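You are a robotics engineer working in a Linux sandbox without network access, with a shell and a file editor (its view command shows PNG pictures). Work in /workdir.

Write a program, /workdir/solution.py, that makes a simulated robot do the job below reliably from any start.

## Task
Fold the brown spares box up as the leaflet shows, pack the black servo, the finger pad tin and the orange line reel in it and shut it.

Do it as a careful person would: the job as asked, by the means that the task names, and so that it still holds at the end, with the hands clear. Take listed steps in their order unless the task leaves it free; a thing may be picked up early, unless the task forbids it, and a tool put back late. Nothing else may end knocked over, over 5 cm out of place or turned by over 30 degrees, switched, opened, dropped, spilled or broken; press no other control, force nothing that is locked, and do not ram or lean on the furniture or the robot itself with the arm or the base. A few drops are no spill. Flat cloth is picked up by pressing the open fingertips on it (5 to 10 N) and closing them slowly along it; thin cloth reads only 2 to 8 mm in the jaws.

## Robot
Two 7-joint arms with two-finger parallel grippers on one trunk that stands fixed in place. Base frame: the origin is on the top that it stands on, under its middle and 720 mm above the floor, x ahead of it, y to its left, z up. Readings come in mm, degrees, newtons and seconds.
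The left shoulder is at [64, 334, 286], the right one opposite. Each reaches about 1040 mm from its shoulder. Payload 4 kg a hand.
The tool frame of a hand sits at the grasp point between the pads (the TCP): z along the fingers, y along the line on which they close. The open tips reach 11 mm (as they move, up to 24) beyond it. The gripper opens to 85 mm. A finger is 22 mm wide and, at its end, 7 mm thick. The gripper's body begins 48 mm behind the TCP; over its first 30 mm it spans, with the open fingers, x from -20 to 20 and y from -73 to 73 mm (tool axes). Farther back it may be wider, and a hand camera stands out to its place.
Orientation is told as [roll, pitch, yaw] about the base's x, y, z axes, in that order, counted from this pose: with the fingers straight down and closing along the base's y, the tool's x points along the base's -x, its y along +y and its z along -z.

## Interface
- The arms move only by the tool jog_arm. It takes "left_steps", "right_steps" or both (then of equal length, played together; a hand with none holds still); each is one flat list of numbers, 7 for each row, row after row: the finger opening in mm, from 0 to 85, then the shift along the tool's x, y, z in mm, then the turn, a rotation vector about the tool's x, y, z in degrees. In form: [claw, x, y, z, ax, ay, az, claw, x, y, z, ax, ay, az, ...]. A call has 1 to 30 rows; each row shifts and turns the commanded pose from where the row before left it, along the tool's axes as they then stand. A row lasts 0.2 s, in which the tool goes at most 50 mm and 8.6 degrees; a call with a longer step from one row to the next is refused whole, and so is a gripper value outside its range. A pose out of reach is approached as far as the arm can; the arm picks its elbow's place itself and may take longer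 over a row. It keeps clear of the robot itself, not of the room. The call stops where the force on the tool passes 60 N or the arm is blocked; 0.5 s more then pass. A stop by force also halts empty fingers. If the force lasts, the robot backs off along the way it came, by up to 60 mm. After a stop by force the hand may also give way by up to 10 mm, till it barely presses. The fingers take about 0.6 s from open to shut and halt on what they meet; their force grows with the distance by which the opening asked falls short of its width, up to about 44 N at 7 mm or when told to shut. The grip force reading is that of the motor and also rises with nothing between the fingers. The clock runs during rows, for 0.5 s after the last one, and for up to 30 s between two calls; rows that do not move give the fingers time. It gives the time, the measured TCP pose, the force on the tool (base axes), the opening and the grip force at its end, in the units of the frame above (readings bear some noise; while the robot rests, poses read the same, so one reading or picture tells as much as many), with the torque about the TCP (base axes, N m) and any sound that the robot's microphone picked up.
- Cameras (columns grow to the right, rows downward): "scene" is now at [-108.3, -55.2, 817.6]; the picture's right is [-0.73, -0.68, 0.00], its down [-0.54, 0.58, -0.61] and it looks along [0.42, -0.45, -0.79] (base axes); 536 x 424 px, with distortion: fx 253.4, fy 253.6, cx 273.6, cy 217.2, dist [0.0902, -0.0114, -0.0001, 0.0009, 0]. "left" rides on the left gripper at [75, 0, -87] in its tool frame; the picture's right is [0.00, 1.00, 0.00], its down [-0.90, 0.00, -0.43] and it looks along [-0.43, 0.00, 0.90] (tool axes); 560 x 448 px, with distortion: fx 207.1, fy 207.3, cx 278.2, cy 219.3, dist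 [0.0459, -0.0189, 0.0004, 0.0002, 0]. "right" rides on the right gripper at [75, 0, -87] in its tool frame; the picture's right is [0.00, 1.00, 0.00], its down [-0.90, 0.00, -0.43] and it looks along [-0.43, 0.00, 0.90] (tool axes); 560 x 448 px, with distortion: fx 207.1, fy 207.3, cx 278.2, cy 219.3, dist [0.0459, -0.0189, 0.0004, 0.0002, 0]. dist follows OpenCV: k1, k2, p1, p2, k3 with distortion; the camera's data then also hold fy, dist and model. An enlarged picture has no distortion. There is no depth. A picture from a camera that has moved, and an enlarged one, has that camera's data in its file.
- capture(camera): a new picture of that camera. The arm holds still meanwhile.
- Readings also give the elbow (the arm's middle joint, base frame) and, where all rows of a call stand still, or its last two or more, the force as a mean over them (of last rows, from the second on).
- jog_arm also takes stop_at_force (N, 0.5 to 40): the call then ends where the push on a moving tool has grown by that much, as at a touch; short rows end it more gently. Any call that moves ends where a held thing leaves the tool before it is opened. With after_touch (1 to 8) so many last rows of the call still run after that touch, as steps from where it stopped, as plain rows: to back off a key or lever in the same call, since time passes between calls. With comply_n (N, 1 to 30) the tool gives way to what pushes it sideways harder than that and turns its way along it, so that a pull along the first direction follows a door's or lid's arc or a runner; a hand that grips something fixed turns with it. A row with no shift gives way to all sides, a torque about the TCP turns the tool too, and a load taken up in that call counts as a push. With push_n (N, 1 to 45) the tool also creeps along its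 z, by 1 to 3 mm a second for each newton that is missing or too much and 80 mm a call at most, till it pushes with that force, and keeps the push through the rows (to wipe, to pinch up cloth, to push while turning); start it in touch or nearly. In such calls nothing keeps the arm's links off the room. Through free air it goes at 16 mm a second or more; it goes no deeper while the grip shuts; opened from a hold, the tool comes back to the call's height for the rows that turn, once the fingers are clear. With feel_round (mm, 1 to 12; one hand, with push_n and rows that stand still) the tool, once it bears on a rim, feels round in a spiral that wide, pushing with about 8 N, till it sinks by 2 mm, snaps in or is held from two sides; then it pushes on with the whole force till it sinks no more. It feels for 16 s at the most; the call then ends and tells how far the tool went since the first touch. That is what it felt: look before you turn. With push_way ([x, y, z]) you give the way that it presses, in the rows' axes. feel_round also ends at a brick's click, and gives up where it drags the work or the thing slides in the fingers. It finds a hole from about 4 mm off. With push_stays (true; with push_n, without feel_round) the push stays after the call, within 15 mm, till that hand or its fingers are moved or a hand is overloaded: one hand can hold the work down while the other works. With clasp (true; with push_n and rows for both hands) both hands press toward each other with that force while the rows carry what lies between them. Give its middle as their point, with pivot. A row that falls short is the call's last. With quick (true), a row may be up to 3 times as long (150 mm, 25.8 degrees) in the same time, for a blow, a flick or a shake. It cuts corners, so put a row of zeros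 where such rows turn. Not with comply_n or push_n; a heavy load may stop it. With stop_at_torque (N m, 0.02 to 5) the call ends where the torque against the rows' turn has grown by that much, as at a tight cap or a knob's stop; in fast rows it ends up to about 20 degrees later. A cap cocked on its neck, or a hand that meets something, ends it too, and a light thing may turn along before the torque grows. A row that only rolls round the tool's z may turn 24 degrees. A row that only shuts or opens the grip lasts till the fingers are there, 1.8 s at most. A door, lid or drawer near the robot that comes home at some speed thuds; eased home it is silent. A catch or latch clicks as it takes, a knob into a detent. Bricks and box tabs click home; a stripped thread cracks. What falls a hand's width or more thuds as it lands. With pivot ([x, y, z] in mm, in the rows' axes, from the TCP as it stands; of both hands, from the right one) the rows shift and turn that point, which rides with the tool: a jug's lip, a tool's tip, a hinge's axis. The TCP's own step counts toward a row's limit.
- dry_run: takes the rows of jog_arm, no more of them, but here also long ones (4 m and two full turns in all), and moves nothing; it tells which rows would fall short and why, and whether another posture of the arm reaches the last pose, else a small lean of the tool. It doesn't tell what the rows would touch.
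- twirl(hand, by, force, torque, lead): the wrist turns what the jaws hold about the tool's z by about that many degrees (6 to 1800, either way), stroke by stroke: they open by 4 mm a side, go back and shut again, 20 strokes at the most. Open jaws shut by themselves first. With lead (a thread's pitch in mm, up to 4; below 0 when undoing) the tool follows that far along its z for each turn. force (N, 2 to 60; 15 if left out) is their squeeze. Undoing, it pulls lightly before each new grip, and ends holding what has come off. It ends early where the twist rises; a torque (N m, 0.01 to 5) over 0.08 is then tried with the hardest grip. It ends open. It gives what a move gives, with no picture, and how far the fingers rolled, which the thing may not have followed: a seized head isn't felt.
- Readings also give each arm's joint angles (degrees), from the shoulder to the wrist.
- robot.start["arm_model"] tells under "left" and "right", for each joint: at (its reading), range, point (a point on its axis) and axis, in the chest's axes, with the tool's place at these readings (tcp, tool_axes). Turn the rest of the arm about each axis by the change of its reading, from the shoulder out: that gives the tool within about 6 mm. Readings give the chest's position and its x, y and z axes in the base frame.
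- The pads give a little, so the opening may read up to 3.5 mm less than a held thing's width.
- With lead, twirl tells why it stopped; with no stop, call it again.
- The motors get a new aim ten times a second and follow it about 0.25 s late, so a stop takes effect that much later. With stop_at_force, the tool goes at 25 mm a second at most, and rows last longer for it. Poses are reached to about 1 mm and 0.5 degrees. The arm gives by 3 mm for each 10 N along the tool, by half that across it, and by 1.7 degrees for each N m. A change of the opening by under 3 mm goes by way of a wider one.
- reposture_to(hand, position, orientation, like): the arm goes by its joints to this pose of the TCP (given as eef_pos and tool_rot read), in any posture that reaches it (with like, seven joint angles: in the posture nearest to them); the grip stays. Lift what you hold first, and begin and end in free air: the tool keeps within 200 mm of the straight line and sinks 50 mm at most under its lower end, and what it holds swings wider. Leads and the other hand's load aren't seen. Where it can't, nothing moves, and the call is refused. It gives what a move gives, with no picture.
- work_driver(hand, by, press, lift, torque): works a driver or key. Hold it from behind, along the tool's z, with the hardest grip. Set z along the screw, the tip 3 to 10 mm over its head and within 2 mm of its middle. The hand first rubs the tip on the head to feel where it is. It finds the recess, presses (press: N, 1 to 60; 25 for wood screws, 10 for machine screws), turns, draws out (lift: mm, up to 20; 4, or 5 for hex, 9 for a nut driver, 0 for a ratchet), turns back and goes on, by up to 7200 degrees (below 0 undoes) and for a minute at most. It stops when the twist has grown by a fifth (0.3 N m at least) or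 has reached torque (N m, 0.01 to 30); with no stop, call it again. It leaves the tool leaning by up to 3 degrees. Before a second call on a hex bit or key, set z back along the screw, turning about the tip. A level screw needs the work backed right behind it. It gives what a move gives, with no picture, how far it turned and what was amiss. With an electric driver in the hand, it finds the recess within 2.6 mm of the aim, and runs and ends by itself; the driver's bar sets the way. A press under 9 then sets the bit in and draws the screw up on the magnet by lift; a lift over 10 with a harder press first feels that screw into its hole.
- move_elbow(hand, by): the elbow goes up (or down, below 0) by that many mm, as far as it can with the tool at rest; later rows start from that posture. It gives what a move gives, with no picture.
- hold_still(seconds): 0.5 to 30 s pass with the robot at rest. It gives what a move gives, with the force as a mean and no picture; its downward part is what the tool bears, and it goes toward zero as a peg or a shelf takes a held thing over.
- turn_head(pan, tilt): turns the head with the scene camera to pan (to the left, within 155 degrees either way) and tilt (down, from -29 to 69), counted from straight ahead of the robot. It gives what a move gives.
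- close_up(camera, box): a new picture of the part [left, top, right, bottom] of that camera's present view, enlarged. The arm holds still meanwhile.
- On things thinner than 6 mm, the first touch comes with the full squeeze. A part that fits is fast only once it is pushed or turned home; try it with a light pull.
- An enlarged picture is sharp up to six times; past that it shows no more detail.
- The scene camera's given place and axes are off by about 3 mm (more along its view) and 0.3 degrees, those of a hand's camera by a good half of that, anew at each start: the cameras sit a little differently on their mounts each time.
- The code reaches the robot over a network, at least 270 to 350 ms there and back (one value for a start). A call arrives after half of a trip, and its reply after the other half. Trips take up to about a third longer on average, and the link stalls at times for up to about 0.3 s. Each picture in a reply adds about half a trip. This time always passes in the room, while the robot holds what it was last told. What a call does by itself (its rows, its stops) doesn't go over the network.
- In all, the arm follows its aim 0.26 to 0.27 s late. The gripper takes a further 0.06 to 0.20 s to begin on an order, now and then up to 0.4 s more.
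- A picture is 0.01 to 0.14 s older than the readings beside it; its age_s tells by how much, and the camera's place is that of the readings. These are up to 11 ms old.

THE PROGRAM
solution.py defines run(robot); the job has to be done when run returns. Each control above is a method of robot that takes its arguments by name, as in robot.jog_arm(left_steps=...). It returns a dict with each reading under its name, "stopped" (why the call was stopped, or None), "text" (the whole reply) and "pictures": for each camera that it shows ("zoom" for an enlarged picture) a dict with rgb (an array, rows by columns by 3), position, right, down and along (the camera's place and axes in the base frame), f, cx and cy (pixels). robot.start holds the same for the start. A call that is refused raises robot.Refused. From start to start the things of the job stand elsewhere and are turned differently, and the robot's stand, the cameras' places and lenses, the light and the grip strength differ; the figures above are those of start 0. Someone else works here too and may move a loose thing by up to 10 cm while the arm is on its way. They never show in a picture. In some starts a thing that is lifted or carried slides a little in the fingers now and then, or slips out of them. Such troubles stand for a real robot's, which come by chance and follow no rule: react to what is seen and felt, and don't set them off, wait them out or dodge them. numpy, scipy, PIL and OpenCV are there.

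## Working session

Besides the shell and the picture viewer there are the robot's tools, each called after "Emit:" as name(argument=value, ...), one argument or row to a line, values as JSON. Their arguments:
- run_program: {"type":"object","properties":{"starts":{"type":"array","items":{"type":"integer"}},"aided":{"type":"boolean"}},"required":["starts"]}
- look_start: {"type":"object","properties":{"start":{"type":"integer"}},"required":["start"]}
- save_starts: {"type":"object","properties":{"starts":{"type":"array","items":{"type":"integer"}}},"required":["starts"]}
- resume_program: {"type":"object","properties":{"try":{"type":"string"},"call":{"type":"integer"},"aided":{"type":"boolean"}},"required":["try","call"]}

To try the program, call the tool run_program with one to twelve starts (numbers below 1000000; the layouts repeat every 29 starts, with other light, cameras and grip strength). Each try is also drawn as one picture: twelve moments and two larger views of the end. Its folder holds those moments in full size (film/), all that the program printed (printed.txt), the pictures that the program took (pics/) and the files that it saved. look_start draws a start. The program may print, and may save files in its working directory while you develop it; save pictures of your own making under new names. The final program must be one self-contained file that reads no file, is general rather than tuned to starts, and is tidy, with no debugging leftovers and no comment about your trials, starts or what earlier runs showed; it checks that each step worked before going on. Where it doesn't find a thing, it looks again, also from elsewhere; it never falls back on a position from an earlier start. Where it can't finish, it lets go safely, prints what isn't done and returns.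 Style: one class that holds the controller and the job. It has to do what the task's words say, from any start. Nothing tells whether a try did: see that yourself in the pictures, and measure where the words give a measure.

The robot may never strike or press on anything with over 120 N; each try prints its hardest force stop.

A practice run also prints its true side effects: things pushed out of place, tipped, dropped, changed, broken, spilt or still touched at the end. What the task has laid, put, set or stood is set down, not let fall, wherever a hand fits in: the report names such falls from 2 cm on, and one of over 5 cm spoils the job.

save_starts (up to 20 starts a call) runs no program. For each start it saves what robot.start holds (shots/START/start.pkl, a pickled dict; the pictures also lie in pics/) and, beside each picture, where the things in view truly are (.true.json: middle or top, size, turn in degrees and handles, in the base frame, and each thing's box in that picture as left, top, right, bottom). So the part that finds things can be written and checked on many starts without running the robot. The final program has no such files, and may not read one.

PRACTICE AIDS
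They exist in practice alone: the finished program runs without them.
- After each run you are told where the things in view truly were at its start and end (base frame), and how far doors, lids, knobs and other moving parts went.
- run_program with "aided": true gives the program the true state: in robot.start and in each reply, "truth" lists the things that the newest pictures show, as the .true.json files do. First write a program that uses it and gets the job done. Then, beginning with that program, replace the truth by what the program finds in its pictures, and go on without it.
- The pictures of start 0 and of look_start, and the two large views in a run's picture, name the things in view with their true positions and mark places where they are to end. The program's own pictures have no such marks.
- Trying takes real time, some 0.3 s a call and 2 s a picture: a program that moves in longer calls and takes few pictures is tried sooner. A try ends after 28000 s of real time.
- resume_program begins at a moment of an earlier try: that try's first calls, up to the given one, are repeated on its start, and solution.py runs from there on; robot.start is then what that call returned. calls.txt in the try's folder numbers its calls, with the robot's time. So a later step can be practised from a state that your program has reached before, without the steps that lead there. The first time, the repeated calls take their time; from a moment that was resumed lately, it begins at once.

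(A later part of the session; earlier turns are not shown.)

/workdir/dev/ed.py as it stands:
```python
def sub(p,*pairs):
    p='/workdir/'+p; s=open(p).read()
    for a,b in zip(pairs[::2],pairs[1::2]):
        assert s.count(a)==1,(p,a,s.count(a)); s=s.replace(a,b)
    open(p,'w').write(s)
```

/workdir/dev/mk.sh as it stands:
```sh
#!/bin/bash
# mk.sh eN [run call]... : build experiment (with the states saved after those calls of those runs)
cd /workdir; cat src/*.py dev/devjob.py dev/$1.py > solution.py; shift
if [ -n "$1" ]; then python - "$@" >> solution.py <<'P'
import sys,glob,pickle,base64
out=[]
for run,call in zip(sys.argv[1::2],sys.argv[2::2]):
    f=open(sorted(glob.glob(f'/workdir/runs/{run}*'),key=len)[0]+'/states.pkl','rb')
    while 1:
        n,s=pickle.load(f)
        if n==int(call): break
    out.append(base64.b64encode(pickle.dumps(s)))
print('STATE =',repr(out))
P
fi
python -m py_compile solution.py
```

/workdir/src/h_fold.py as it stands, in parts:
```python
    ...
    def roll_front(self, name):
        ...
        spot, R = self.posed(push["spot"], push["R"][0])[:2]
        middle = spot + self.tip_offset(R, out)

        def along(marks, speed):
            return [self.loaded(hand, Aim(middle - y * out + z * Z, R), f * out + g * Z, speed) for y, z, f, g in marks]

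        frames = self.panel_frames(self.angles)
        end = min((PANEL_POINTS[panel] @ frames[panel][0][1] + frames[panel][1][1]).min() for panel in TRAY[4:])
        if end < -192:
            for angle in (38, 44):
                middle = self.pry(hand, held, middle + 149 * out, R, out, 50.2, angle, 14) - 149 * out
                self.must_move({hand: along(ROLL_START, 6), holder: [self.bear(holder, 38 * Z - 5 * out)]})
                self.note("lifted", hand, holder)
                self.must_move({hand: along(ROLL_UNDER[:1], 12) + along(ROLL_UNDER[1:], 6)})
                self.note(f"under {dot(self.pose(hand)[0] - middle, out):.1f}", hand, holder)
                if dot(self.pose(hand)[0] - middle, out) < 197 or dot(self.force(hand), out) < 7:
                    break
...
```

```bash
cd /workdir; python - <<'E'
import sys
sys.path.insert(0,'dev')
from ed import sub
sub('src/h_fold.py', "if end < -192:", "if end < -196.5:")
E
bash dev/mk.sh e21; cp solution.py /tmp/sol_fake.py; rm -f /tmp/fake*/plan.pkl; cat /tmp/allfake.sh; cat dev/e21.py | head -50; (timeout 560 bash /tmp/allfake.sh "[25,20,0,1,2,3,4,5,6,7,8,9,10,11]" "[12,13,14,15,16,17,18,19,21,22,23,24,26,27,28]" 2>&1 | tail -40)
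```

```text
cd /workdir
SOL=/tmp/sol_fake.py python dev/fake.py "$1" > /tmp/f1.txt 2>&1 &
SOL=/tmp/sol_fake.py python dev/fake.py "$2" > /tmp/f2.txt 2>&1
wait; cat /tmp/f1.txt /tmp/f2.txt | cut -c1-200
MOST_FAILS = 1


def run(robot):
    j = Dev(robot)
    try:
        j.run()
    except Exception:
        print(traceback.format_exc())
    print('END', j.reply['time'], 'cpu', round(time.process_time() - j.cpu), j.done[-1:], j.ang())
    builtins.print('end', j.reply['time'], j.done[-1:], 'setbacks', getattr(j, 'fails', 0))
== 25 end 634.6000000000008 ['lid'] setbacks 0
== 20 end 579.1000000000006 ['lid'] setbacks 0
== 0 end 528.0000000000006 ['lid'] setbacks 0
== 1 end 614.8000000000011 ['lid'] setbacks 0
== 2 end 580.4000000000007 ['lid'] setbacks 0
== 3 end 729.5000000000003 ['lid'] setbacks 0
== 4 end 555.8000000000008 ['lid'] setbacks 0
== 5 end 650.9000000000008 ['lid'] setbacks 0
== 6 end 581.5000000000009 ['lid'] setbacks 0
== 7 end 552.8000000000006 ['lid'] setbacks 0
== 8 end 602.9000000000007 ['lid'] setbacks 0
== 9 end 659.4000000000008 ['lid'] setbacks 0
== 10 end 547.6000000000006 ['lid'] setbacks 0
== 11 end 567.1000000000006 ['lid'] setbacks 0
== 12 end 516.3000000000005 ['lid'] setbacks 0
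== 13 end 647.2000000000003 ['lid'] setbacks 0
== 14 end 549.9000000000007 ['lid'] setbacks 0
== 15 end 584.800000000001 ['lid'] setbacks 0
== 16 end 525.0000000000003 ['lid'] setbacks 0
== 17 end 568.6000000000007 ['lid'] setbacks 0
== 18 end 541.8000000000006 ['lid'] setbacks 0
== 19 end 578.6000000000009 ['lid'] setbacks 0
== 21 end 663.7000000000006 ['lid'] setbacks 0
== 22 end 528.7000000000007 ['lid'] setbacks 0
== 23 end 568.3000000000005 ['lid'] setbacks 0
== 24 end 576.900000000001 ['lid'] setbacks 0
== 26 end 561.2000000000006 ['lid'] setbacks 0
== 27 end 568.700000000001 ['lid'] setbacks 0
== 28 end 554.3000000000005 ['lid'] setbacks 0
```

```bash
cd /workdir; bash dev/mk.sh e20; cat dev/e20.py; wc -l solution.py
```

```text
MOST_FAILS = 8


def run(robot):
    j = Dev(robot)
    try:
        j.run()
    except Exception:
        print(traceback.format_exc())
    print('END', j.reply['time'], 'cpu', round(time.process_time() - j.cpu), j.done[-1:], j.ang())
    builtins.print('end', j.reply['time'], j.done[-1:], 'setbacks', getattr(j, 'fails', 0))
2196 solution.py
```

Emit:
run_program(
  starts=[100,101,102,103,104,105,106,107,108,109,110,112],
  aided=true,
)

```text
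start 100: the program ran to its end; ended at 892 s after 369 calls; force stops 0; side effects: none; picture: runs/076_start100/film.png
truly, at the start (base frame, mm): brown spares box middle [192.0, 140.0, 2.0], turned -19.0 degrees; black servo middle [44.0, -211.0, 10.0], turned -23.0 degrees; brown spares box inside top [193.0, 142.0, 3.0], turned -19.0 degrees; finger pad tin middle [143.0, -237.0, 10.0], turned 167.0 degrees; orange line reel middle [378.0, -135.0, 10.0], turned -105.0 degrees; leaflet middle [509.0, 190.0, 133.0], turned -90.0 degrees; brown spares box right back ear middle [341.0, 217.0, 2.0], turned to 0.0 degrees (shut 90.0, open 0.0); brown spares box right side middle [302.0, 103.0, 2.0], turned to 0.0 degrees (shut 90.0, open 0.0); brown spares box right lid wing middle [371.0, 334.0, 2.0], turned to 0.0 degrees (shut 90.0, open 0.0); brown spares box back wall middle [232.0, 255.0, 2.0], turned to -0.0 degrees (shut 90.0, open 0.0); brown spares box right front ear middle [263.0, -13.0, 2.0], turned to -0.0 degrees (shut 90.0, open 0.0); brown spares box lid middle [269.0, 365.0, 2.0], turned to 0.0 degrees (shut 90.0, open 0.0); brown spares box front wall middle [153.0, 26.0, 2.0], turned to -0.0 degrees (shut 90.0, open 0.0); brown spares box wall top middle [144.0, -1.0, 2.0], turned to -0.0 degrees (shut 90.0, open 0.0); brown spares box left back ear middle [122.0, 292.0, 2.0], turned to 0.0 degrees (shut 90.0, open 0.0); brown spares box lid flap middle [305.0, 470.0, 2.0], turned to 0.0 degrees (shut 90.0, open 0.0)
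truly, at the end (base frame, mm): brown spares box inside top [237.0, 205.0, 3.0], turned -3.0 degrees; brown spares box back wall middle [243.0, 301.0, 26.0], turned to 87.6 degrees (shut 90.0, open 0.0); leaflet middle [509.0, 190.0, 133.0], turned -90.0 degrees; brown spares box right side middle [328.0, 199.0, 26.0], turned to 89.8 degrees (shut 90.0, open 0.0); brown spares box lid middle [237.0, 211.0, 48.0], turned to 94.2 degrees (shut 90.0, open 0.0); brown spares box left lid wing middle [153.0, 213.0, 28.0], turned to 97.7 degrees (shut 90.0, open 0.0); brown spares box left side middle [145.0, 209.0, 26.0], turned to 89.5 degrees (shut 90.0, open 0.0); brown spares box lid flap middle [232.0, 119.0, 25.0], turned to 85.5 degrees (shut 90.0, open 0.0); brown spares box wall top middle [232.0, 110.0, 51.0], turned to 88.6 degrees (shut 90.0, open 0.0); brown spares box inner wall middle [232.0, 114.0, 27.0], turned to 90.5 degrees (shut 90.0, open 0.0); brown spares box front wall middle [231.0, 107.0, 26.0], turned to 89.4 degrees (shut 90.0, open 0.0)
truly, parts that move: brown spares box right back ear turns from 90 (shut) to 0 (open) degrees: 0 at the start, -78.9 to 155.2 on the way, 89.4 at the end; brown spares box right side turns from 90 (shut) to 0 (open) degrees: 0 at the start, 0 to 161.4 on the way, 89.8 at the end; brown spares box right lid wing turns from 90 (shut) to 0 (open) degrees: 0 at the start, 0 to 172 on the way, 97.4 at the end; brown spares box back wall turns from 90 (shut) to 0 (open) degrees: -0 at the start, -0.2 to 90.5 on the way, 87.6 at the end; brown spares box right front ear turns from 90 (shut) to 0 (open) degrees: -0 at the start, -78.9 to 163.8 on the way, 89.6 at the end; brown spares box lid turns from 90 (shut) to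 0 (open) degrees: 0 at the start, -0.4 to 94.2 on the way, 94.2 at the end; brown spares box front wall turns from 90 (shut) to 0 (open) degrees: -0 at the start, -0.1 to 90.8 on the way, 89.4 at the end; brown spares box wall top turns from 90 (shut) to 0 (open) degrees: -0 at the start, -0 to 94.7 on the way, 88.6 at the end
end 892.0 ['lid'] setbacks 1.4

start 101: the program ran to its end; ended at 748 s after 317 calls; force stops 0; side effects: none; picture: runs/076_start101/film.png
truly, at the start (base frame, mm): brown spares box middle [296.0, -409.0, 2.0], turned 15.0 degrees; black servo middle [473.0, -679.0, 10.0], turned -162.0 degrees; brown spares box inside top [295.0, -407.0, 3.0], turned 15.0 degrees; finger pad tin middle [517.0, -510.0, 10.0], turned 157.0 degrees; orange line reel middle [667.0, -415.0, 10.0], turned -84.0 degrees; leaflet middle [423.0, -12.0, 133.0], turned -54.0 degrees; brown spares box right lid wing middle [334.0, -148.0, 2.0], turned to 0.0 degrees (shut 90.0, open 0.0); brown spares box lid flap middle [203.0, -72.0, 2.0], turned to 0.0 degrees (shut 90.0, open 0.0); brown spares box lid middle [233.0, -180.0, 2.0], turned to 0.0 degrees (shut 90.0, open 0.0); brown spares box left front ear middle [216.0, -557.0, 2.0], turned to -0.0 degrees (shut 90.0, open 0.0); brown spares box inner wall middle [342.0, -579.0, 2.0], turned to 0.0 degrees (shut 90.0, open 0.0); brown spares box right back ear middle [375.0, -261.0, 2.0], turned to 0.0 degrees (shut 90.0, open 0.0); brown spares box wall top middle [335.0, -552.0, 2.0], turned to -0.0 degrees (shut 90.0, open 0.0); brown spares box front wall middle [328.0, -526.0, 2.0], turned to -0.0 degrees (shut 90.0, open 0.0); brown spares box back wall middle [263.0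, -292.0, 2.0], turned to -0.0 degrees (shut 90.0, open 0.0); brown spares box left lid wing middle [129.0, -205.0, 2.0], turned to 0.0 degrees (shut 90.0, open 0.0)
truly, at the end (base frame, mm): brown spares box middle [374.0, -360.0, 2.0], turned 54.0 degrees; leaflet middle [423.0, -12.0, 133.0], turned -54.0 degrees; brown spares box left side middle [320.0, -434.0, 26.0], turned to 89.6 degrees (shut 90.0, open 0.0); brown spares box back wall middle [296.0, -302.0, 26.0], turned to 87.6 degrees (shut 90.0, open 0.0); brown spares box wall top middle [450.0, -415.0, 51.0], turned to 83.6 degrees (shut 90.0, open 0.0); brown spares box inner wall middle [447.0, -413.0, 27.0], turned to 95.5 degrees (shut 90.0, open 0.0); brown spares box lid middle [369.0, -356.0, 48.0], turned to 94.3 degrees (shut 90.0, open 0.0); brown spares box right side middle [429.0, -286.0, 26.0], turned to 89.9 degrees (shut 90.0, open 0.0)
truly, parts that move: brown spares box right lid wing turns from 90 (shut) to 0 (open) degrees: 0 at the start, 0 to 172 on the way, 98.9 at the end; brown spares box lid flap turns from 90 (shut) to 0 (open) degrees: 0 at the start, -0.1 to 111.3 on the way, 85.5 at the end; brown spares box lid turns from 90 (shut) to 0 (open) degrees: 0 at the start, -2.9 to 94.3 on the way, 94.3 at the end; brown spares box left front ear turns from 90 (shut) to 0 (open) degrees: -0 at the start, -66.4 to 151.5 on the way, 89.6 at the end; brown spares box inner wall turns from 90 (shut) to 0 (open) degrees: 0 at the start, 0 to 109.8 on the way, 95.5 at the end; brown spares box right back ear turns from 90 (shut) to 0 (open) degrees: 0 at the start, -66.4 to 151.4 on the way, 89.4 at the end; brown spares box wall top turns from 90 (shut) to 0 (open) degrees: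 -0 at the start, -0 to 96.2 on the way, 83.6 at the end; brown spares box front wall turns from 90 (shut) to 0 (open) degrees: -0 at the start, -0.1 to 91.1 on the way, 89.4 at the end
end 747.6 ['lid'] setbacks 0

start 102: the program ran to its end; ended at 871 s after 359 calls; force stops 0; side effects: none; picture: runs/076_start102/film.png
truly, at the start (base frame, mm): brown spares box middle [242.0, -196.0, 2.0], turned 78.0 degrees; black servo middle [244.0, -458.0, 10.0], turned -44.0 degrees; brown spares box inside top [240.0, -196.0, 3.0], turned 78.0 degrees; finger pad tin middle [419.0, -571.0, 10.0], turned 59.0 degrees; orange line reel middle [443.0, -476.0, 10.0], turned 94.0 degrees; brown spares box inner wall middle [415.0, -233.0, 2.0], turned to 0.0 degrees (shut 90.0, open 0.0); leaflet middle [425.0, 27.0, 133.0], turned -45.0 degrees; brown spares box wall top middle [388.0, -227.0, 2.0], turned to -0.0 degrees (shut 90.0, open 0.0); brown spares box left front ear middle [337.0, -335.0, 2.0], turned to -0.0 degrees (shut 90.0, open 0.0); brown spares box front wall middle [360.0, -221.0, 2.0], turned to -0.0 degrees (shut 90.0, open 0.0); brown spares box right front ear middle [386.0, -108.0, 2.0], turned to -0.0 degrees (shut 90.0, open 0.0); brown spares box left side middle [218.0, -310.0, 2.0], turned to 0.0 degrees (shut 90.0, open 0.0); brown spares box right side middle [266.0, -82.0, 2.0], turned to 0.0 degrees (shut 90.0, open 0.0)
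truly, at the end (base frame, mm): brown spares box middle [403.0, -310.0, 2.0], turned 66.0 degrees; leaflet middle [425.0, 27.0, 133.0], turned -45.0 degrees; brown spares box left side middle [366.0, -394.0, 26.0], turned to 89.6 degrees (shut 90.0, open 0.0); brown spares box right back ear middle [344.0, -213.0, 26.0], turned to 89.5 degrees (shut 90.0, open 0.0); brown spares box back wall middle [314.0, -270.0, 26.0], turned to 87.6 degrees (shut 90.0, open 0.0); brown spares box wall top middle [489.0, -348.0, 51.0], turned to 86.8 degrees (shut 90.0, open 0.0); brown spares box inner wall middle [485.0, -346.0, 27.0], turned to 92.3 degrees (shut 90.0, open 0.0); brown spares box lid middle [397.0, -307.0, 48.0], turned to 94.2 degrees (shut 90.0, open 0.0); brown spares box right lid wing middle [434.0, -231.0, 29.0], turned to 98.7 degrees (shut 90.0, open 0.0); brown spares box right side middle [441.0, -226.0, 26.0], turned to 89.5 degrees (shut 90.0, open 0.0)
truly, parts that move: brown spares box inner wall turns from 90 (shut) to 0 (open) degrees: 0 at the start, 0 to 110.3 on the way, 92.3 at the end; brown spares box wall top turns from 90 (shut) to 0 (open) degrees: -0 at the start, -0 to 96.6 on the way, 86.8 at the end; brown spares box left front ear turns from 90 (shut) to 0 (open) degrees: -0 at the start, -77.9 to 150 on the way, 89.6 at the end; brown spares box front wall turns from 90 (shut) to 0 (open) degrees: -0 at the start, -0.1 to 91.3 on the way, 89.4 at the end; brown spares box right front ear turns from 90 (shut) to 0 (open) degrees: -0 at the start, -76.5 to 147.1 on the way, 89.6 at the end; brown spares box left side turns from 90 (shut) to 0 (open) degrees: 0 at the start, 0 to 161 on the way, 89.6 at the end; brown spares box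 right side turns from 90 (shut) to 0 (open) degrees: 0 at the start, -0.1 to 160.7 on the way, 89.5 at the end; brown spares box left back ear turns from 90 (shut) to 0 (open) degrees: 0 at the start, -77.8 to 154.7 on the way, 89.4 at the end
end 870.5 ['lid'] setbacks 2.4

start 103: the program ran to its end; ended at 745 s after 302 calls; force stops 0; side effects: none; picture: runs/076_start103/film.png
truly, at the start (base frame, mm): brown spares box middle [200.0, 107.0, 2.0], turned -9.0 degrees; black servo middle [229.0, -231.0, 10.0], turned -113.0 degrees; brown spares box inside top [200.0, 108.0, 3.0], turned -9.0 degrees; finger pad tin middle [404.0, -256.0, 10.0], turned 76.0 degrees; orange line reel middle [218.0, -333.0, 10.0], turned -145.0 degrees; leaflet middle [510.0, 97.0, 133.0], turned -86.0 degrees; brown spares box right front ear middle [295.0, -33.0, 2.0], turned to -0.0 degrees (shut 90.0, open 0.0); brown spares box right side middle [315.0, 88.0, 2.0], turned to 0.0 degrees (shut 90.0, open 0.0); brown spares box front wall middle [181.0, -13.0, 2.0], turned to -0.0 degrees (shut 90.0, open 0.0); brown spares box wall top middle [177.0, -41.0, 2.0], turned to -0.0 degrees (shut 90.0, open 0.0); brown spares box inner wall middle [172.0, -68.0, 2.0], turned to 0.0 degrees (shut 90.0, open 0.0); brown spares box right back ear middle [334.0, 208.0, 2.0], turned to 0.0 degrees (shut 90.0, open 0.0); brown spares box back wall middle [219.0, 226.0, 2.0], turned to -0.0 degrees (shut 90.0, open 0.0); brown spares box left side middle [85.0, 125.0, 2.0], turned to 0.0 degrees (shut 90.0, open 0.0)
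truly, at the end (base frame, mm): brown spares box back wall middle [262.0, 289.0, 26.0], turned to 88.6 degrees (shut 90.0, open 0.0); brown spares box right side middle [342.0, 181.0, 26.0], turned to 89.4 degrees (shut 90.0, open 0.0); brown spares box lid middle [252.0, 198.0, 48.0], turned to 93.2 degrees (shut 90.0, open 0.0); leaflet middle [510.0, 97.0, 133.0], turned -86.0 degrees; tape roll middle [616.0, 450.0, 562.0], turned -90.0 degrees
truly, parts that move: brown spares box right front ear turns from 90 (shut) to 0 (open) degrees: -0 at the start, -78.3 to 161.7 on the way, 89.6 at the end; brown spares box right side turns from 90 (shut) to 0 (open) degrees: 0 at the start, 0 to 161.2 on the way, 89.4 at the end; brown spares box front wall turns from 90 (shut) to 0 (open) degrees: -0 at the start, -0.1 to 90.8 on the way, 89.4 at the end; brown spares box wall top turns from 90 (shut) to 0 (open) degrees: -0 at the start, -0 to 97.3 on the way, 89 at the end; brown spares box inner wall turns from 90 (shut) to 0 (open) degrees: 0 at the start, 0 to 107.5 on the way, 90.1 at the end; brown spares box right back ear turns from 90 (shut) to 0 (open) degrees: 0 at the start, -78.3 to 150.5 on the way, 89.5 at the end; brown spares box back wall turns from 90 (shut) to 0 (open) degrees: -0 at the start, -0.2 to 90.5 on the way, 88.6 at the end; brown spares box left side turns from 90 (shut) to 0 (open) degrees: 0 at the start, -0.1 to 161.4 on the way, 89.4 at the end
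end 744.4 ['lid'] setbacks 0

start 104: the program ran to its end; ended at 1501 s after 608 calls; force stops 1, the hardest at 60 N; side effects: none; picture: runs/076_start104/film.png
truly, at the start (base frame, mm): brown spares box middle [259.0, 289.0, 2.0], turned 17.0 degrees; black servo middle [91.0, -174.0, 10.0], turned -64.0 degrees; brown spares box inside top [258.0, 291.0, 3.0], turned 17.0 degrees; finger pad tin middle [96.0, 142.0, 10.0], turned 12.0 degrees; orange line reel middle [238.0, -94.0, 10.0], turned 108.0 degrees; brown spares box inner wall middle [311.0, 121.0, 2.0], turned to 0.0 degrees (shut 90.0, open 0.0); brown spares box wall top middle [303.0, 147.0, 2.0], turned to -0.0 degrees (shut 90.0, open 0.0); leaflet middle [530.0, 357.0, 133.0], turned -88.0 degrees; brown spares box right lid wing middle [288.0, 551.0, 2.0], turned to 0.0 degrees (shut 90.0, open 0.0); brown spares box front wall middle [295.0, 173.0, 2.0], turned to -0.0 degrees (shut 90.0, open 0.0); brown spares box right front ear middle [406.0, 207.0, 2.0], turned to -0.0 degrees (shut 90.0, open 0.0); brown spares box right back ear middle [333.0, 439.0, 2.0], turned to 0.0 degrees (shut 90.0, open 0.0); tape roll middle [616.0, 650.0, 562.0], turned -90.0 degrees; brown spares box left front ear middle [185.0, 138.0, 2.0], turned to -0.0 degrees (shut 90.0, open 0.0); brown spares box lid middle [188.0, 516.0, 2.0], turned to 0.0 degrees (shut 90.0, open 0.0); brown spares box right side middle [370.0, 324.0, 2.0], turned to 0.0 degrees (shut 90.0, open 0.0)
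truly, at the end (base frame, mm): brown spares box middle [427.0, -157.0, 2.0], turned 48.0 degrees; black servo middle [91.0, -174.0, 10.0], turned -64.0 degrees; brown spares box inside top [426.0, -156.0, 3.0], turned 48.0 degrees; finger pad tin middle [251.0, -309.0, 10.0], turned 19.0 degrees; orange line reel middle [162.0, -252.0, 10.0], turned -174.0 degrees; brown spares box left lid wing middle [177.0, -74.0, 3.0], turned to 0.1 degrees (shut 90.0, open 0.0); brown spares box lid middle [251.0, 3.0, 3.0], turned to -1.6 degrees (shut 90.0, open 0.0); brown spares box lid flap middle [169.0, 77.0, 3.0], turned to 0.0 degrees (shut 90.0, open 0.0); leaflet middle [530.0, 357.0, 133.0], turned -88.0 degrees; brown spares box left back ear middle [310.0, -146.0, 32.0], turned to 88.9 degrees (shut 90.0, open 0.0); brown spares box back wall middle [337.0, -75.0, 2.0], turned to 1.8 degrees (shut 90.0, open 0.0); brown spares box right lid wing middle [320.0, 84.0, 4.0], turned to 0.8 degrees (shut 90.0, open 0.0); brown spares box right back ear middle [403.0, -38.0, 32.0], turned to 81.7 degrees (shut 90.0, open 0.0); brown spares box left side middle [361.0, -229.0, 25.0], turned to 75.2 degrees (shut 90.0, open 0.0); brown spares box right side middle [493.0, -84.0, 25.0], turned to 74.4 degrees (shut 90.0, open 0.0); brown spares box left front ear middle [447.0, -269.0, 33.0], turned to 95.5 degrees (shut 90.0, open 0.0)
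truly, parts that move: brown spares box inner wall turns from 90 (shut) to 0 (open) degrees: 0 at the start, 0 to 123.5 on the way, 79.1 at the end; brown spares box wall top turns from 90 (shut) to 0 (open) degrees: -0 at the start, -0 to 107.8 on the way, 97.3 at the end; brown spares box right lid wing turns from 90 (shut) to 0 (open) degrees: 0 at the start, 0 to 1 on the way, 0.8 at the end; brown spares box front wall turns from 90 (shut) to 0 (open) degrees: -0 at the start, -0.1 to 121 on the way, 16.9 at the end; brown spares box right front ear turns from 90 (shut) to 0 (open) degrees: -0 at the start, -78.6 to 160.3 on the way, 93.8 at the end; brown spares box right back ear turns from 90 (shut) to 0 (open) degrees: 0 at the start, -78.6 to 146.8 on the way, 81.7 at the end; brown spares box left front ear turns from 90 (shut) to 0 (open) degrees: -0 at the start, -77.5 to 159.6 on the way, 95.5 at the end; brown spares box lid turns from 90 (shut) to 0 (open) degrees: 0 at the start, -2.3 to 0 on the way, -1.6 at the end
end 1500.5 ['left back ear'] setbacks 8.4

start 105: the program ran to its end; ended at 984 s after 394 calls; force stops 0; side effects: none; picture: runs/076_start105/film.png
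truly, at the start (base frame, mm): brown spares box middle [292.0, -342.0, 2.0], turned 22.0 degrees; black servo middle [387.0, -595.0, 10.0], turned 102.0 degrees; brown spares box inside top [292.0, -340.0, 3.0], turned 22.0 degrees; finger pad tin middle [467.0, -653.0, 10.0], turned 157.0 degrees; orange line reel middle [569.0, -484.0, 10.0], turned -138.0 degrees; leaflet middle [488.0, -65.0, 133.0], turned -46.0 degrees; brown spares box right lid wing middle [298.0, -79.0, 2.0], turned to 0.0 degrees (shut 90.0, open 0.0); brown spares box right back ear middle [353.0, -186.0, 2.0], turned to 0.0 degrees (shut 90.0, open 0.0); brown spares box left front ear middle [232.0, -499.0, 2.0], turned to -0.0 degrees (shut 90.0, open 0.0); brown spares box lid middle [202.0, -123.0, 2.0], turned to 0.0 degrees (shut 90.0, open 0.0); brown spares box lid flap middle [159.0, -19.0, 2.0], turned to 0.0 degrees (shut 90.0, open 0.0); brown spares box back wall middle [246.0, -230.0, 2.0], turned to -0.0 degrees (shut 90.0, open 0.0); brown spares box inner wall middle [360.0, -505.0, 2.0], turned to 0.0 degrees (shut 90.0, open 0.0); brown spares box right side middle [400.0, -297.0, 2.0], turned to 0.0 degrees (shut 90.0, open 0.0); brown spares box wall top middle [349.0, -480.0, 2.0], turned to -0.0 degrees (shut 90.0, open 0.0); brown spares box front wall middle [339.0, -454.0, 2.0], turned to -0.0 degrees (shut 90.0, open 0.0)
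truly, at the end (base frame, mm): brown spares box middle [370.0, -339.0, 2.0], turned 48.0 degrees; brown spares box wall top middle [440.0, -401.0, 51.0], turned to 89.2 degrees (shut 90.0, open 0.0); brown spares box left side middle [309.0, -407.0, 26.0], turned to 89.6 degrees (shut 90.0, open 0.0); brown spares box inner wall middle [437.0, -398.0, 27.0], turned to 89.9 degrees (shut 90.0, open 0.0); leaflet middle [488.0, -65.0, 133.0], turned -46.0 degrees; brown spares box back wall middle [297.0, -274.0, 26.0], turned to 87.6 degrees (shut 90.0, open 0.0); brown spares box lid middle [365.0, -334.0, 47.0], turned to 94.3 degrees (shut 90.0, open 0.0); brown spares box right side middle [431.0, -270.0, 26.0], turned to 89.6 degrees (shut 90.0, open 0.0)
truly, parts that move: brown spares box right lid wing turns from 90 (shut) to 0 (open) degrees: 0 at the start, 0 to 172 on the way, 97.8 at the end; brown spares box right back ear turns from 90 (shut) to 0 (open) degrees: 0 at the start, -76.9 to 148.3 on the way, 89.4 at the end; brown spares box left front ear turns from 90 (shut) to 0 (open) degrees: -0 at the start, -51.4 to 151.4 on the way, 89.6 at the end; brown spares box lid turns from 90 (shut) to 0 (open) degrees: 0 at the start, -0.3 to 94.3 on the way, 94.3 at the end; brown spares box lid flap turns from 90 (shut) to 0 (open) degrees: 0 at the start, 0 to 112.3 on the way, 85.4 at the end; brown spares box back wall turns from 90 (shut) to 0 (open) degrees: -0 at the start, -0.4 to 90.5 on the way, 87.6 at the end; brown spares box inner wall turns from 90 (shut) to 0 (open) degrees: 0 at the start, 0 to 108.6 on the way, 89.9 at the end; brown spares box right side turns from 90 (shut) to 0 (open) degrees: 0 at the start, 0 to 160.8 on the way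, 89.6 at the end
end 983.4 ['lid'] setbacks 5.4

start 106: the program ran to its end; ended at 790 s after 315 calls; force stops 0; side effects: none; picture: runs/076_start106/film.png
truly, at the start (base frame, mm): brown spares box middle [306.0, -405.0, 2.0], turned 77.0 degrees; black servo middle [506.0, -663.0, 10.0], turned -108.0 degrees; brown spares box inside top [304.0, -405.0, 3.0], turned 77.0 degrees; finger pad tin middle [600.0, -481.0, 10.0], turned -133.0 degrees; orange line reel middle [431.0, -624.0, 10.0], turned 166.0 degrees; leaflet middle [534.0, -159.0, 133.0], turned -54.0 degrees; brown spares box right side middle [331.0, -292.0, 2.0], turned to 0.0 degrees (shut 90.0, open 0.0); brown spares box right back ear middle [213.0, -266.0, 2.0], turned to 0.0 degrees (shut 90.0, open 0.0); brown spares box left side middle [281.0, -519.0, 2.0], turned to 0.0 degrees (shut 90.0, open 0.0); brown spares box right front ear middle [451.0, -319.0, 2.0], turned to -0.0 degrees (shut 90.0, open 0.0); brown spares box left back ear middle [163.0, -492.0, 2.0], turned to 0.0 degrees (shut 90.0, open 0.0); brown spares box left front ear middle [400.0, -545.0, 2.0], turned to -0.0 degrees (shut 90.0, open 0.0); brown spares box right lid wing middle [94.0, -249.0, 2.0], turned to 0.0 degrees (shut 90.0, open 0.0); brown spares box left lid wing middle [48.0, -457.0, 2.0], turned to 0.0 degrees (shut 90.0, open 0.0); brown spares box back wall middle [188.0, -379.0, 2.0], turned to -0.0 degrees (shut 90.0, open 0.0); brown spares box front wall middle [424.0, -432.0, 2.0], turned to -0.0 degrees (shut 90.0, open 0.0)
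truly, at the end (base frame, mm): brown spares box middle [262.0, -366.0, 2.0], turned 15.0 degrees; brown spares box wall top middle [286.0, -456.0, 51.0], turned to 87.8 degrees (shut 90.0, open 0.0); brown spares box front wall middle [287.0, -460.0, 26.0], turned to 89.4 degrees (shut 90.0, open 0.0); brown spares box inner wall middle [285.0, -453.0, 27.0], turned to 91.3 degrees (shut 90.0, open 0.0); brown spares box back wall middle [236.0, -272.0, 26.0], turned to 87.5 degrees (shut 90.0, open 0.0); brown spares box left back ear middle [175.0, -293.0, 26.0], turned to 89.5 degrees (shut 90.0, open 0.0); leaflet middle [534.0, -159.0, 133.0], turned -54.0 degrees; brown spares box left side middle [173.0, -390.0, 26.0], turned to 89.5 degrees (shut 90.0, open 0.0); brown spares box left lid wing middle [180.0, -384.0, 29.0], turned to 99.4 degrees (shut 90.0, open 0.0); brown spares box lid middle [260.0, -359.0, 48.0], turned to 93.8 degrees (shut 90.0, open 0.0); brown spares box right side middle [350.0, -342.0, 26.0], turned to 89.7 degrees (shut 90.0, open 0.0)
truly, parts that move: brown spares box right side turns from 90 (shut) to 0 (open) degrees: 0 at the start, 0 to 160.9 on the way, 89.7 at the end; brown spares box right back ear turns from 90 (shut) to 0 (open) degrees: 0 at the start, -77.5 to 153.3 on the way, 89.4 at the end; brown spares box left side turns from 90 (shut) to 0 (open) degrees: 0 at the start, 0 to 161 on the way, 89.5 at the end; brown spares box right front ear turns from 90 (shut) to 0 (open) degrees: -0 at the start, -77.5 to 151.1 on the way, 89.6 at the end; brown spares box left back ear turns from 90 (shut) to 0 (open) degrees: 0 at the start, -77.7 to 151.4 on the way, 89.5 at the end; brown spares box left front ear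 turns from 90 (shut) to 0 (open) degrees: -0 at the start, -77.7 to 150.5 on the way, 89.6 at the end; brown spares box right lid wing turns from 90 (shut) to 0 (open) degrees: 0 at the start, 0 to 172 on the way, 95.8 at the end; brown spares box left lid wing turns from 90 (shut) to 0 (open) degrees: 0 at the start, 0 to 172 on the way, 99.4 at the end
end 790.1 ['lid'] setbacks 3

start 107: the program ran to its end; ended at 762 s after 323 calls; force stops 0; side effects: none; picture: runs/076_start107/film.png
truly, at the start (base frame, mm): brown spares box middle [208.0, 111.0, 2.0], turned 14.0 degrees; black servo middle [9.0, -190.0, 10.0], turned 54.0 degrees; brown spares box inside top [207.0, 113.0, 3.0], turned 14.0 degrees; finger pad tin middle [311.0, -127.0, 10.0], turned 126.0 degrees; orange line reel middle [405.0, -179.0, 10.0], turned -166.0 degrees; leaflet middle [525.0, 105.0, 133.0], turned -92.0 degrees; brown spares box right side middle [320.0, 139.0, 2.0], turned to 0.0 degrees (shut 90.0, open 0.0); brown spares box right front ear middle [349.0, 20.0, 2.0], turned to -0.0 degrees (shut 90.0, open 0.0); brown spares box right back ear middle [291.0, 256.0, 2.0], turned to 0.0 degrees (shut 90.0, open 0.0); brown spares box front wall middle [236.0, -6.0, 2.0], turned to -0.0 degrees (shut 90.0, open 0.0); brown spares box back wall middle [179.0, 229.0, 2.0], turned to -0.0 degrees (shut 90.0, open 0.0); brown spares box wall top middle [243.0, -33.0, 2.0], turned to -0.0 degrees (shut 90.0, open 0.0); brown spares box right lid wing middle [253.0, 370.0, 2.0], turned to 0.0 degrees (shut 90.0, open 0.0); brown spares box inner wall middle [250.0, -60.0, 2.0], turned to 0.0 degrees (shut 90.0, open 0.0)
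truly, at the end (base frame, mm): brown spares box back wall middle [280.0, 289.0, 26.0], turned to 87.7 degrees (shut 90.0, open 0.0); brown spares box right side middle [363.0, 184.0, 26.0], turned to 89.7 degrees (shut 90.0, open 0.0); brown spares box lid middle [272.0, 199.0, 49.0], turned to 93.3 degrees (shut 90.0, open 0.0); leaflet middle [525.0, 105.0, 133.0], turned -92.0 degrees
truly, parts that move: brown spares box right side turns from 90 (shut) to 0 (open) degrees: 0 at the start, 0 to 161.1 on the way, 89.7 at the end; brown spares box right front ear turns from 90 (shut) to 0 (open) degrees: -0 at the start, -78 to 154.9 on the way, 89.6 at the end; brown spares box right back ear turns from 90 (shut) to 0 (open) degrees: 0 at the start, -77.9 to 162.3 on the way, 91 at the end; brown spares box front wall turns from 90 (shut) to 0 (open) degrees: -0 at the start, -0.1 to 90.9 on the way, 89.4 at the end; brown spares box back wall turns from 90 (shut) to 0 (open) degrees: -0 at the start, -0.4 to 90.5 on the way, 87.7 at the end; brown spares box wall top turns from 90 (shut) to 0 (open) degrees: -0 at the start, -0 to 97 on the way, 87.4 at the end; brown spares box right lid wing turns from 90 (shut) to 0 (open) degrees: 0 at the start, 0 to 172 on the way, 98 at the end; brown spares box inner wall turns from 90 (shut) to 0 (open) degrees: 0 at the start, 0 to 108.4 on the way, 91.8 at the end
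end 761.8 ['lid'] setbacks 0.4

start 108: the program ran to its end; ended at 1471 s after 742 calls; force stops 0; side effects: none; picture: runs/076_start108/film.png
truly, at the start (base frame, mm): brown spares box middle [180.0, 138.0, 2.0], turned 10.0 degrees; black servo middle [204.0, -116.0, 10.0], turned -159.0 degrees; brown spares box inside top [180.0, 139.0, 3.0], turned 10.0 degrees; finger pad tin middle [377.0, -39.0, 10.0], turned -118.0 degrees; orange line reel middle [377.0, -118.0, 10.0], turned 75.0 degrees; leaflet middle [468.0, 263.0, 133.0], turned -83.0 degrees; brown spares box right side middle [295.0, 158.0, 2.0], turned to 0.0 degrees (shut 90.0, open 0.0); brown spares box right front ear middle [316.0, 38.0, 2.0], turned to -0.0 degrees (shut 90.0, open 0.0); brown spares box right back ear middle [273.0, 277.0, 2.0], turned to 0.0 degrees (shut 90.0, open 0.0); brown spares box front wall middle [202.0, 18.0, 2.0], turned to -0.0 degrees (shut 90.0, open 0.0); brown spares box wall top middle [207.0, -9.0, 2.0], turned to -0.0 degrees (shut 90.0, open 0.0); brown spares box back wall middle [159.0, 257.0, 2.0], turned to -0.0 degrees (shut 90.0, open 0.0); brown spares box inner wall middle [211.0, -36.0, 2.0], turned to 0.0 degrees (shut 90.0, open 0.0); brown spares box right lid wing middle [242.0, 393.0, 2.0], turned to 0.0 degrees (shut 90.0, open 0.0)
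truly, at the end (base frame, mm): brown spares box wall top middle [299.0, -225.0, 51.0], turned to 89.5 degrees (shut 90.0, open 0.0); brown spares box front wall middle [299.0, -228.0, 26.0], turned to 89.4 degrees (shut 90.0, open 0.0); brown spares box inner wall middle [298.0, -221.0, 26.0], turned to 89.6 degrees (shut 90.0, open 0.0); brown spares box lid flap middle [298.0, -217.0, 28.0], turned to 86.5 degrees (shut 90.0, open 0.0); brown spares box right side middle [382.0, -124.0, 26.0], turned to 89.8 degrees (shut 90.0, open 0.0); brown spares box right lid wing middle [376.0, -121.0, 30.0], turned to 96.2 degrees (shut 90.0, open 0.0); brown spares box lid middle [291.0, -125.0, 49.0], turned to 93.2 degrees (shut 90.0, open 0.0); leaflet middle [468.0, 263.0, 133.0], turned -83.0 degrees; brown spares box left lid wing middle [207.0, -134.0, 30.0], turned to 99.6 degrees (shut 90.0, open 0.0); brown spares box left side middle [200.0, -139.0, 26.0], turned to 89.3 degrees (shut 90.0, open 0.0); brown spares box back wall middle [283.0, -34.0, 26.0], turned to 87.5 degrees (shut 90.0, open 0.0)
truly, parts that move: brown spares box right side turns from 90 (shut) to 0 (open) degrees: 0 at the start, 0 to 161.2 on the way, 89.8 at the end; brown spares box right front ear turns from 90 (shut) to 0 (open) degrees: -0 at the start, -78.5 to 158.8 on the way, 89.6 at the end; brown spares box right back ear turns from 90 (shut) to 0 (open) degrees: 0 at the start, -78.4 to 152 on the way, 89.4 at the end; brown spares box front wall turns from 90 (shut) to 0 (open) degrees: -0 at the start, -0.1 to 91 on the way, 89.4 at the end; brown spares box wall top turns from 90 (shut) to 0 (open) degrees: -0 at the start, -0 to 96.3 on the way, 89.5 at the end; brown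 spares box back wall turns from 90 (shut) to 0 (open) degrees: -0 at the start, -0.3 to 90.5 on the way, 87.5 at the end; brown spares box inner wall turns from 90 (shut) to 0 (open) degrees: 0 at the start, 0 to 108.8 on the way, 89.6 at the end; brown spares box right lid wing turns from 90 (shut) to 0 (open) degrees: 0 at the start, 0 to 172 on the way, 96.2 at the end
end 1471.3 ['lid'] setbacks 5.4

start 109: the program ran to its end; ended at 1062 s after 428 calls; force stops 0; side effects: none; picture: runs/076_start109/film.png
truly, at the start (base frame, mm): brown spares box middle [302.0, -366.0, 2.0], turned 64.0 degrees; black servo middle [438.0, -623.0, 10.0], turned 22.0 degrees; brown spares box inside top [300.0, -366.0, 3.0], turned 64.0 degrees; finger pad tin middle [540.0, -514.0, 10.0], turned -79.0 degrees; orange line reel middle [651.0, -454.0, 10.0], turned 101.0 degrees; brown spares box right front ear middle [463.0, -317.0, 2.0], turned to -0.0 degrees (shut 90.0, open 0.0); leaflet middle [569.0, -141.0, 133.0], turned -48.0 degrees; brown spares box inner wall middle [460.0, -445.0, 2.0], turned to 0.0 degrees (shut 90.0, open 0.0); brown spares box wall top middle [436.0, -433.0, 2.0], turned to -0.0 degrees (shut 90.0, open 0.0); brown spares box front wall middle [411.0, -420.0, 2.0], turned to -0.0 degrees (shut 90.0, open 0.0); brown spares box right side middle [354.0, -262.0, 2.0], turned to 0.0 degrees (shut 90.0, open 0.0); brown spares box left front ear middle [360.0, -525.0, 2.0], turned to -0.0 degrees (shut 90.0, open 0.0); brown spares box right back ear middle [245.0, -209.0, 2.0], turned to 0.0 degrees (shut 90.0, open 0.0); brown spares box left side middle [250.0, -470.0, 2.0], turned to 0.0 degrees (shut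 90.0, open 0.0); brown spares box back wall middle [193.0, -312.0, 2.0], turned to -0.0 degrees (shut 90.0, open 0.0); brown spares box right lid wing middle [134.0, -164.0, 2.0], turned to 0.0 degrees (shut 90.0, open 0.0)
truly, at the end (base frame, mm): brown spares box middle [266.0, -393.0, 2.0], turned 10.0 degrees; black servo middle [579.0, -641.0, 10.0], turned 29.0 degrees; brown spares box inside top [266.0, -392.0, 3.0], turned 10.0 degrees; finger pad tin middle [540.0, -514.0, 10.0], turned -79.0 degrees; orange line reel middle [651.0, -454.0, 10.0], turned 101.0 degrees; brown spares box lid flap middle [204.0, -50.0, 2.0], turned to 0.0 degrees (shut 90.0, open 0.0); brown spares box inner wall middle [292.0, -534.0, 40.0], turned to 68.7 degrees (shut 90.0, open 0.0); brown spares box lid middle [224.0, -160.0, 2.0], turned to -0.1 degrees (shut 90.0, open 0.0); brown spares box wall top middle [293.0, -538.0, 15.0], turned to 25.1 degrees (shut 90.0, open 0.0); brown spares box left lid wing middle [119.0, -176.0, 2.0], turned to 0.0 degrees (shut 90.0, open 0.0); brown spares box front wall middle [288.0, -512.0, 7.0], turned to 12.9 degrees (shut 90.0, open 0.0); brown spares box right lid wing middle [328.0, -138.0, 2.0], turned to 0.0 degrees (shut 90.0, open 0.0); brown spares box left front ear middle [217.0, -500.0, 31.0], turned to 83.9 degrees (shut 90.0, open 0.0); brown spares box right front ear middle [350.0, -476.0, 31.0], turned to 84.3 degrees (shut 90.0, open 0.0); brown spares box back wall middle [245.0, -274.0, 2.0], turned to 0.1 degrees (shut 90.0, open 0.0); brown spares box left back ear middle [181.0, -311.0, 31.0], turned to 84.0 degrees (shut 90.0, open 0.0)
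truly, parts that move: brown spares box right front ear turns from 90 (shut) to 0 (open) degrees: -0 at the start, -77.2 to 149.7 on the way, 84.3 at the end; brown spares box inner wall turns from 90 (shut) to 0 (open) degrees: 0 at the start, 0 to 133 on the way, 68.7 at the end; brown spares box wall top turns from 90 (shut) to 0 (open) degrees: -0 at the start, -0 to 59.8 on the way, 25.1 at the end; brown spares box front wall turns from 90 (shut) to 0 (open) degrees: -0 at the start, -0.2 to 91.1 on the way, 12.9 at the end; brown spares box right side turns from 90 (shut) to 0 (open) degrees: 0 at the start, -0.1 to 160.8 on the way, 80.1 at the end; brown spares box left front ear turns from 90 (shut) to 0 (open) degrees: -0 at the start, -77.5 to 148.7 on the way, 83.9 at the end; brown spares box right back ear turns from 90 (shut) to 0 (open) degrees: 0 at the start, -77.1 to 150.8 on the way, 84.4 at the end; brown spares box left side turns from 90 (shut) to 0 (open) degrees: 0 at the start, 0 to 160.9 on the way, 79 at the end
end 1061.9 ['left back ear'] setbacks 8

start 110: the program ran to its end; ended at 771 s after 323 calls; force stops 0; side effects: none; picture: runs/076_start110/film.png
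truly, at the start (base frame, mm): brown spares box middle [196.0, 104.0, 2.0], turned -18.0 degrees; black servo middle [166.0, -173.0, 10.0], turned 113.0 degrees; brown spares box inside top [197.0, 105.0, 3.0], turned -18.0 degrees; finger pad tin middle [352.0, -264.0, 10.0], turned 137.0 degrees; orange line reel middle [313.0, -115.0, 10.0], turned 150.0 degrees; leaflet middle [521.0, 86.0, 133.0], turned -95.0 degrees; brown spares box right back ear middle [344.0, 183.0, 2.0], turned to 0.0 degrees (shut 90.0, open 0.0); brown spares box right side middle [307.0, 68.0, 2.0], turned to 0.0 degrees (shut 90.0, open 0.0); brown spares box right lid wing middle [372.0, 300.0, 2.0], turned to 0.0 degrees (shut 90.0, open 0.0); brown spares box right front ear middle [269.0, -49.0, 2.0], turned to -0.0 degrees (shut 90.0, open 0.0); brown spares box back wall middle [234.0, 219.0, 2.0], turned to -0.0 degrees (shut 90.0, open 0.0); brown spares box lid middle [269.0, 329.0, 2.0], turned to 0.0 degrees (shut 90.0, open 0.0)
truly, at the end (base frame, mm): brown spares box back wall middle [298.0, 287.0, 26.0], turned to 88.9 degrees (shut 90.0, open 0.0); brown spares box right side middle [364.0, 171.0, 26.0], turned to 89.4 degrees (shut 90.0, open 0.0); brown spares box lid middle [276.0, 198.0, 48.0], turned to 92.9 degrees (shut 90.0, open 0.0); leaflet middle [521.0, 86.0, 133.0], turned -95.0 degrees
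truly, parts that move: brown spares box right back ear turns from 90 (shut) to 0 (open) degrees: 0 at the start, -78.1 to 147.8 on the way, 89.5 at the end; brown spares box right side turns from 90 (shut) to 0 (open) degrees: 0 at the start, -0.1 to 161.1 on the way, 89.4 at the end; brown spares box right lid wing turns from 90 (shut) to 0 (open) degrees: 0 at the start, 0 to 172 on the way, 98 at the end; brown spares box right front ear turns from 90 (shut) to 0 (open) degrees: -0 at the start, -78.2 to 155.2 on the way, 89.6 at the end; brown spares box back wall turns from 90 (shut) to 0 (open) degrees: -0 at the start, -0.2 to 90.5 on the way, 88.9 at the end; brown spares box lid turns from 90 (shut) to 0 (open) degrees: 0 at the start, -0.3 to 92.9 on the way, 92.9 at the end; brown spares box inner wall turns from 90 (shut) to 0 (open) degrees: 0 at the start, 0 to 108.6 on the way, 91.3 at the end; brown spares box wall top turns from 90 (shut) to 0 (open) degrees: -0 at the start, -0 to 93.4 on the way, 87.9 at the end
end 771.0 ['lid'] setbacks 0

start 112: the program ran to its end; ended at 1233 s after 480 calls; force stops 0; side effects: none; picture: runs/076_start112/film.png
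truly, at the start (base frame, mm): brown spares box middle [54.0, -174.0, 2.0], turned -1.0 degrees; black servo middle [-1.0, -428.0, 10.0], turned -11.0 degrees; brown spares box inside top [54.0, -172.0, 3.0], turned -1.0 degrees; finger pad tin middle [203.0, -419.0, 10.0], turned 81.0 degrees; orange line reel middle [311.0, -499.0, 10.0], turned 159.0 degrees; leaflet middle [422.0, -210.0, 133.0], turned -89.0 degrees; brown spares box right front ear middle [168.0, -298.0, 2.0], turned to -0.0 degrees (shut 90.0, open 0.0)
truly, at the end (base frame, mm): brown spares box middle [61.0, 175.0, 2.0], turned -98.0 degrees; black servo middle [114.0, 159.0, 13.0], turned 163.0 degrees; brown spares box inside top [63.0, 175.0, 3.0], turned -98.0 degrees; finger pad tin middle [66.0, 189.0, 13.0], turned 31.0 degrees; orange line reel middle [70.0, 117.0, 13.0], turned -21.0 degrees; brown spares box left lid wing middle [306.0, 229.0, 38.0], turned to 90.0 degrees (shut 90.0, open 0.0); leaflet middle [434.0, -283.0, 133.0], turned -94.0 degrees; brown spares box lid flap middle [392.0, 130.0, 53.0], turned to 54.2 degrees (shut 90.0, open 0.0); brown spares box lid middle [294.0, 143.0, 18.0], turned to 10.5 degrees (shut 90.0, open 0.0); brown spares box left back ear middle [164.0, 226.0, 26.0], turned to 86.0 degrees (shut 90.0, open 0.0); brown spares box back wall middle [181.0, 158.0, 2.0], turned to 0.0 degrees (shut 90.0, open 0.0); brown spares box right lid wing middle [283.0, 60.0, 37.0], turned to 100.9 degrees (shut 90.0, open 0.0); brown spares box left side middle [73.0, 266.0, 26.0], turned to 89.5 degrees (shut 90.0, open 0.0); tape roll middle [566.0, 350.0, 562.0], turned -90.0 degrees
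truly, parts that move: brown spares box right front ear turns from 90 (shut) to 0 (open) degrees: -0 at the start, -78.3 to 157.4 on the way, 89.6 at the end; brown spares box inner wall turns from 90 (shut) to 0 (open) degrees: 0 at the start, 0 to 108.8 on the way, 91 at the end; brown spares box wall top turns from 90 (shut) to 0 (open) degrees: -0 at the start, -0 to 97.5 on the way, 88.1 at the end; brown spares box front wall turns from 90 (shut) to 0 (open) degrees: -0 at the start, -0.1 to 90.8 on the way, 89.4 at the end; brown spares box left front ear turns from 90 (shut) to 0 (open) degrees: -0 at the start, -78.2 to 164.8 on the way, 89.6 at the end; brown spares box left side turns from 90 (shut) to 0 (open) degrees: 0 at the start, 0 to 161.1 on the way, 89.5 at the end; brown spares box right side turns from 90 (shut) to 0 (open) degrees: 0 at the start, -0.1 to 161.2 on the way, 89.1 at the end; brown spares box back wall turns from 90 (shut) to 0 (open) degrees: -0 at the start, -0.2 to 34 on the way, 0 at the end
end 1232.5 ['back wall'] setbacks 8
```

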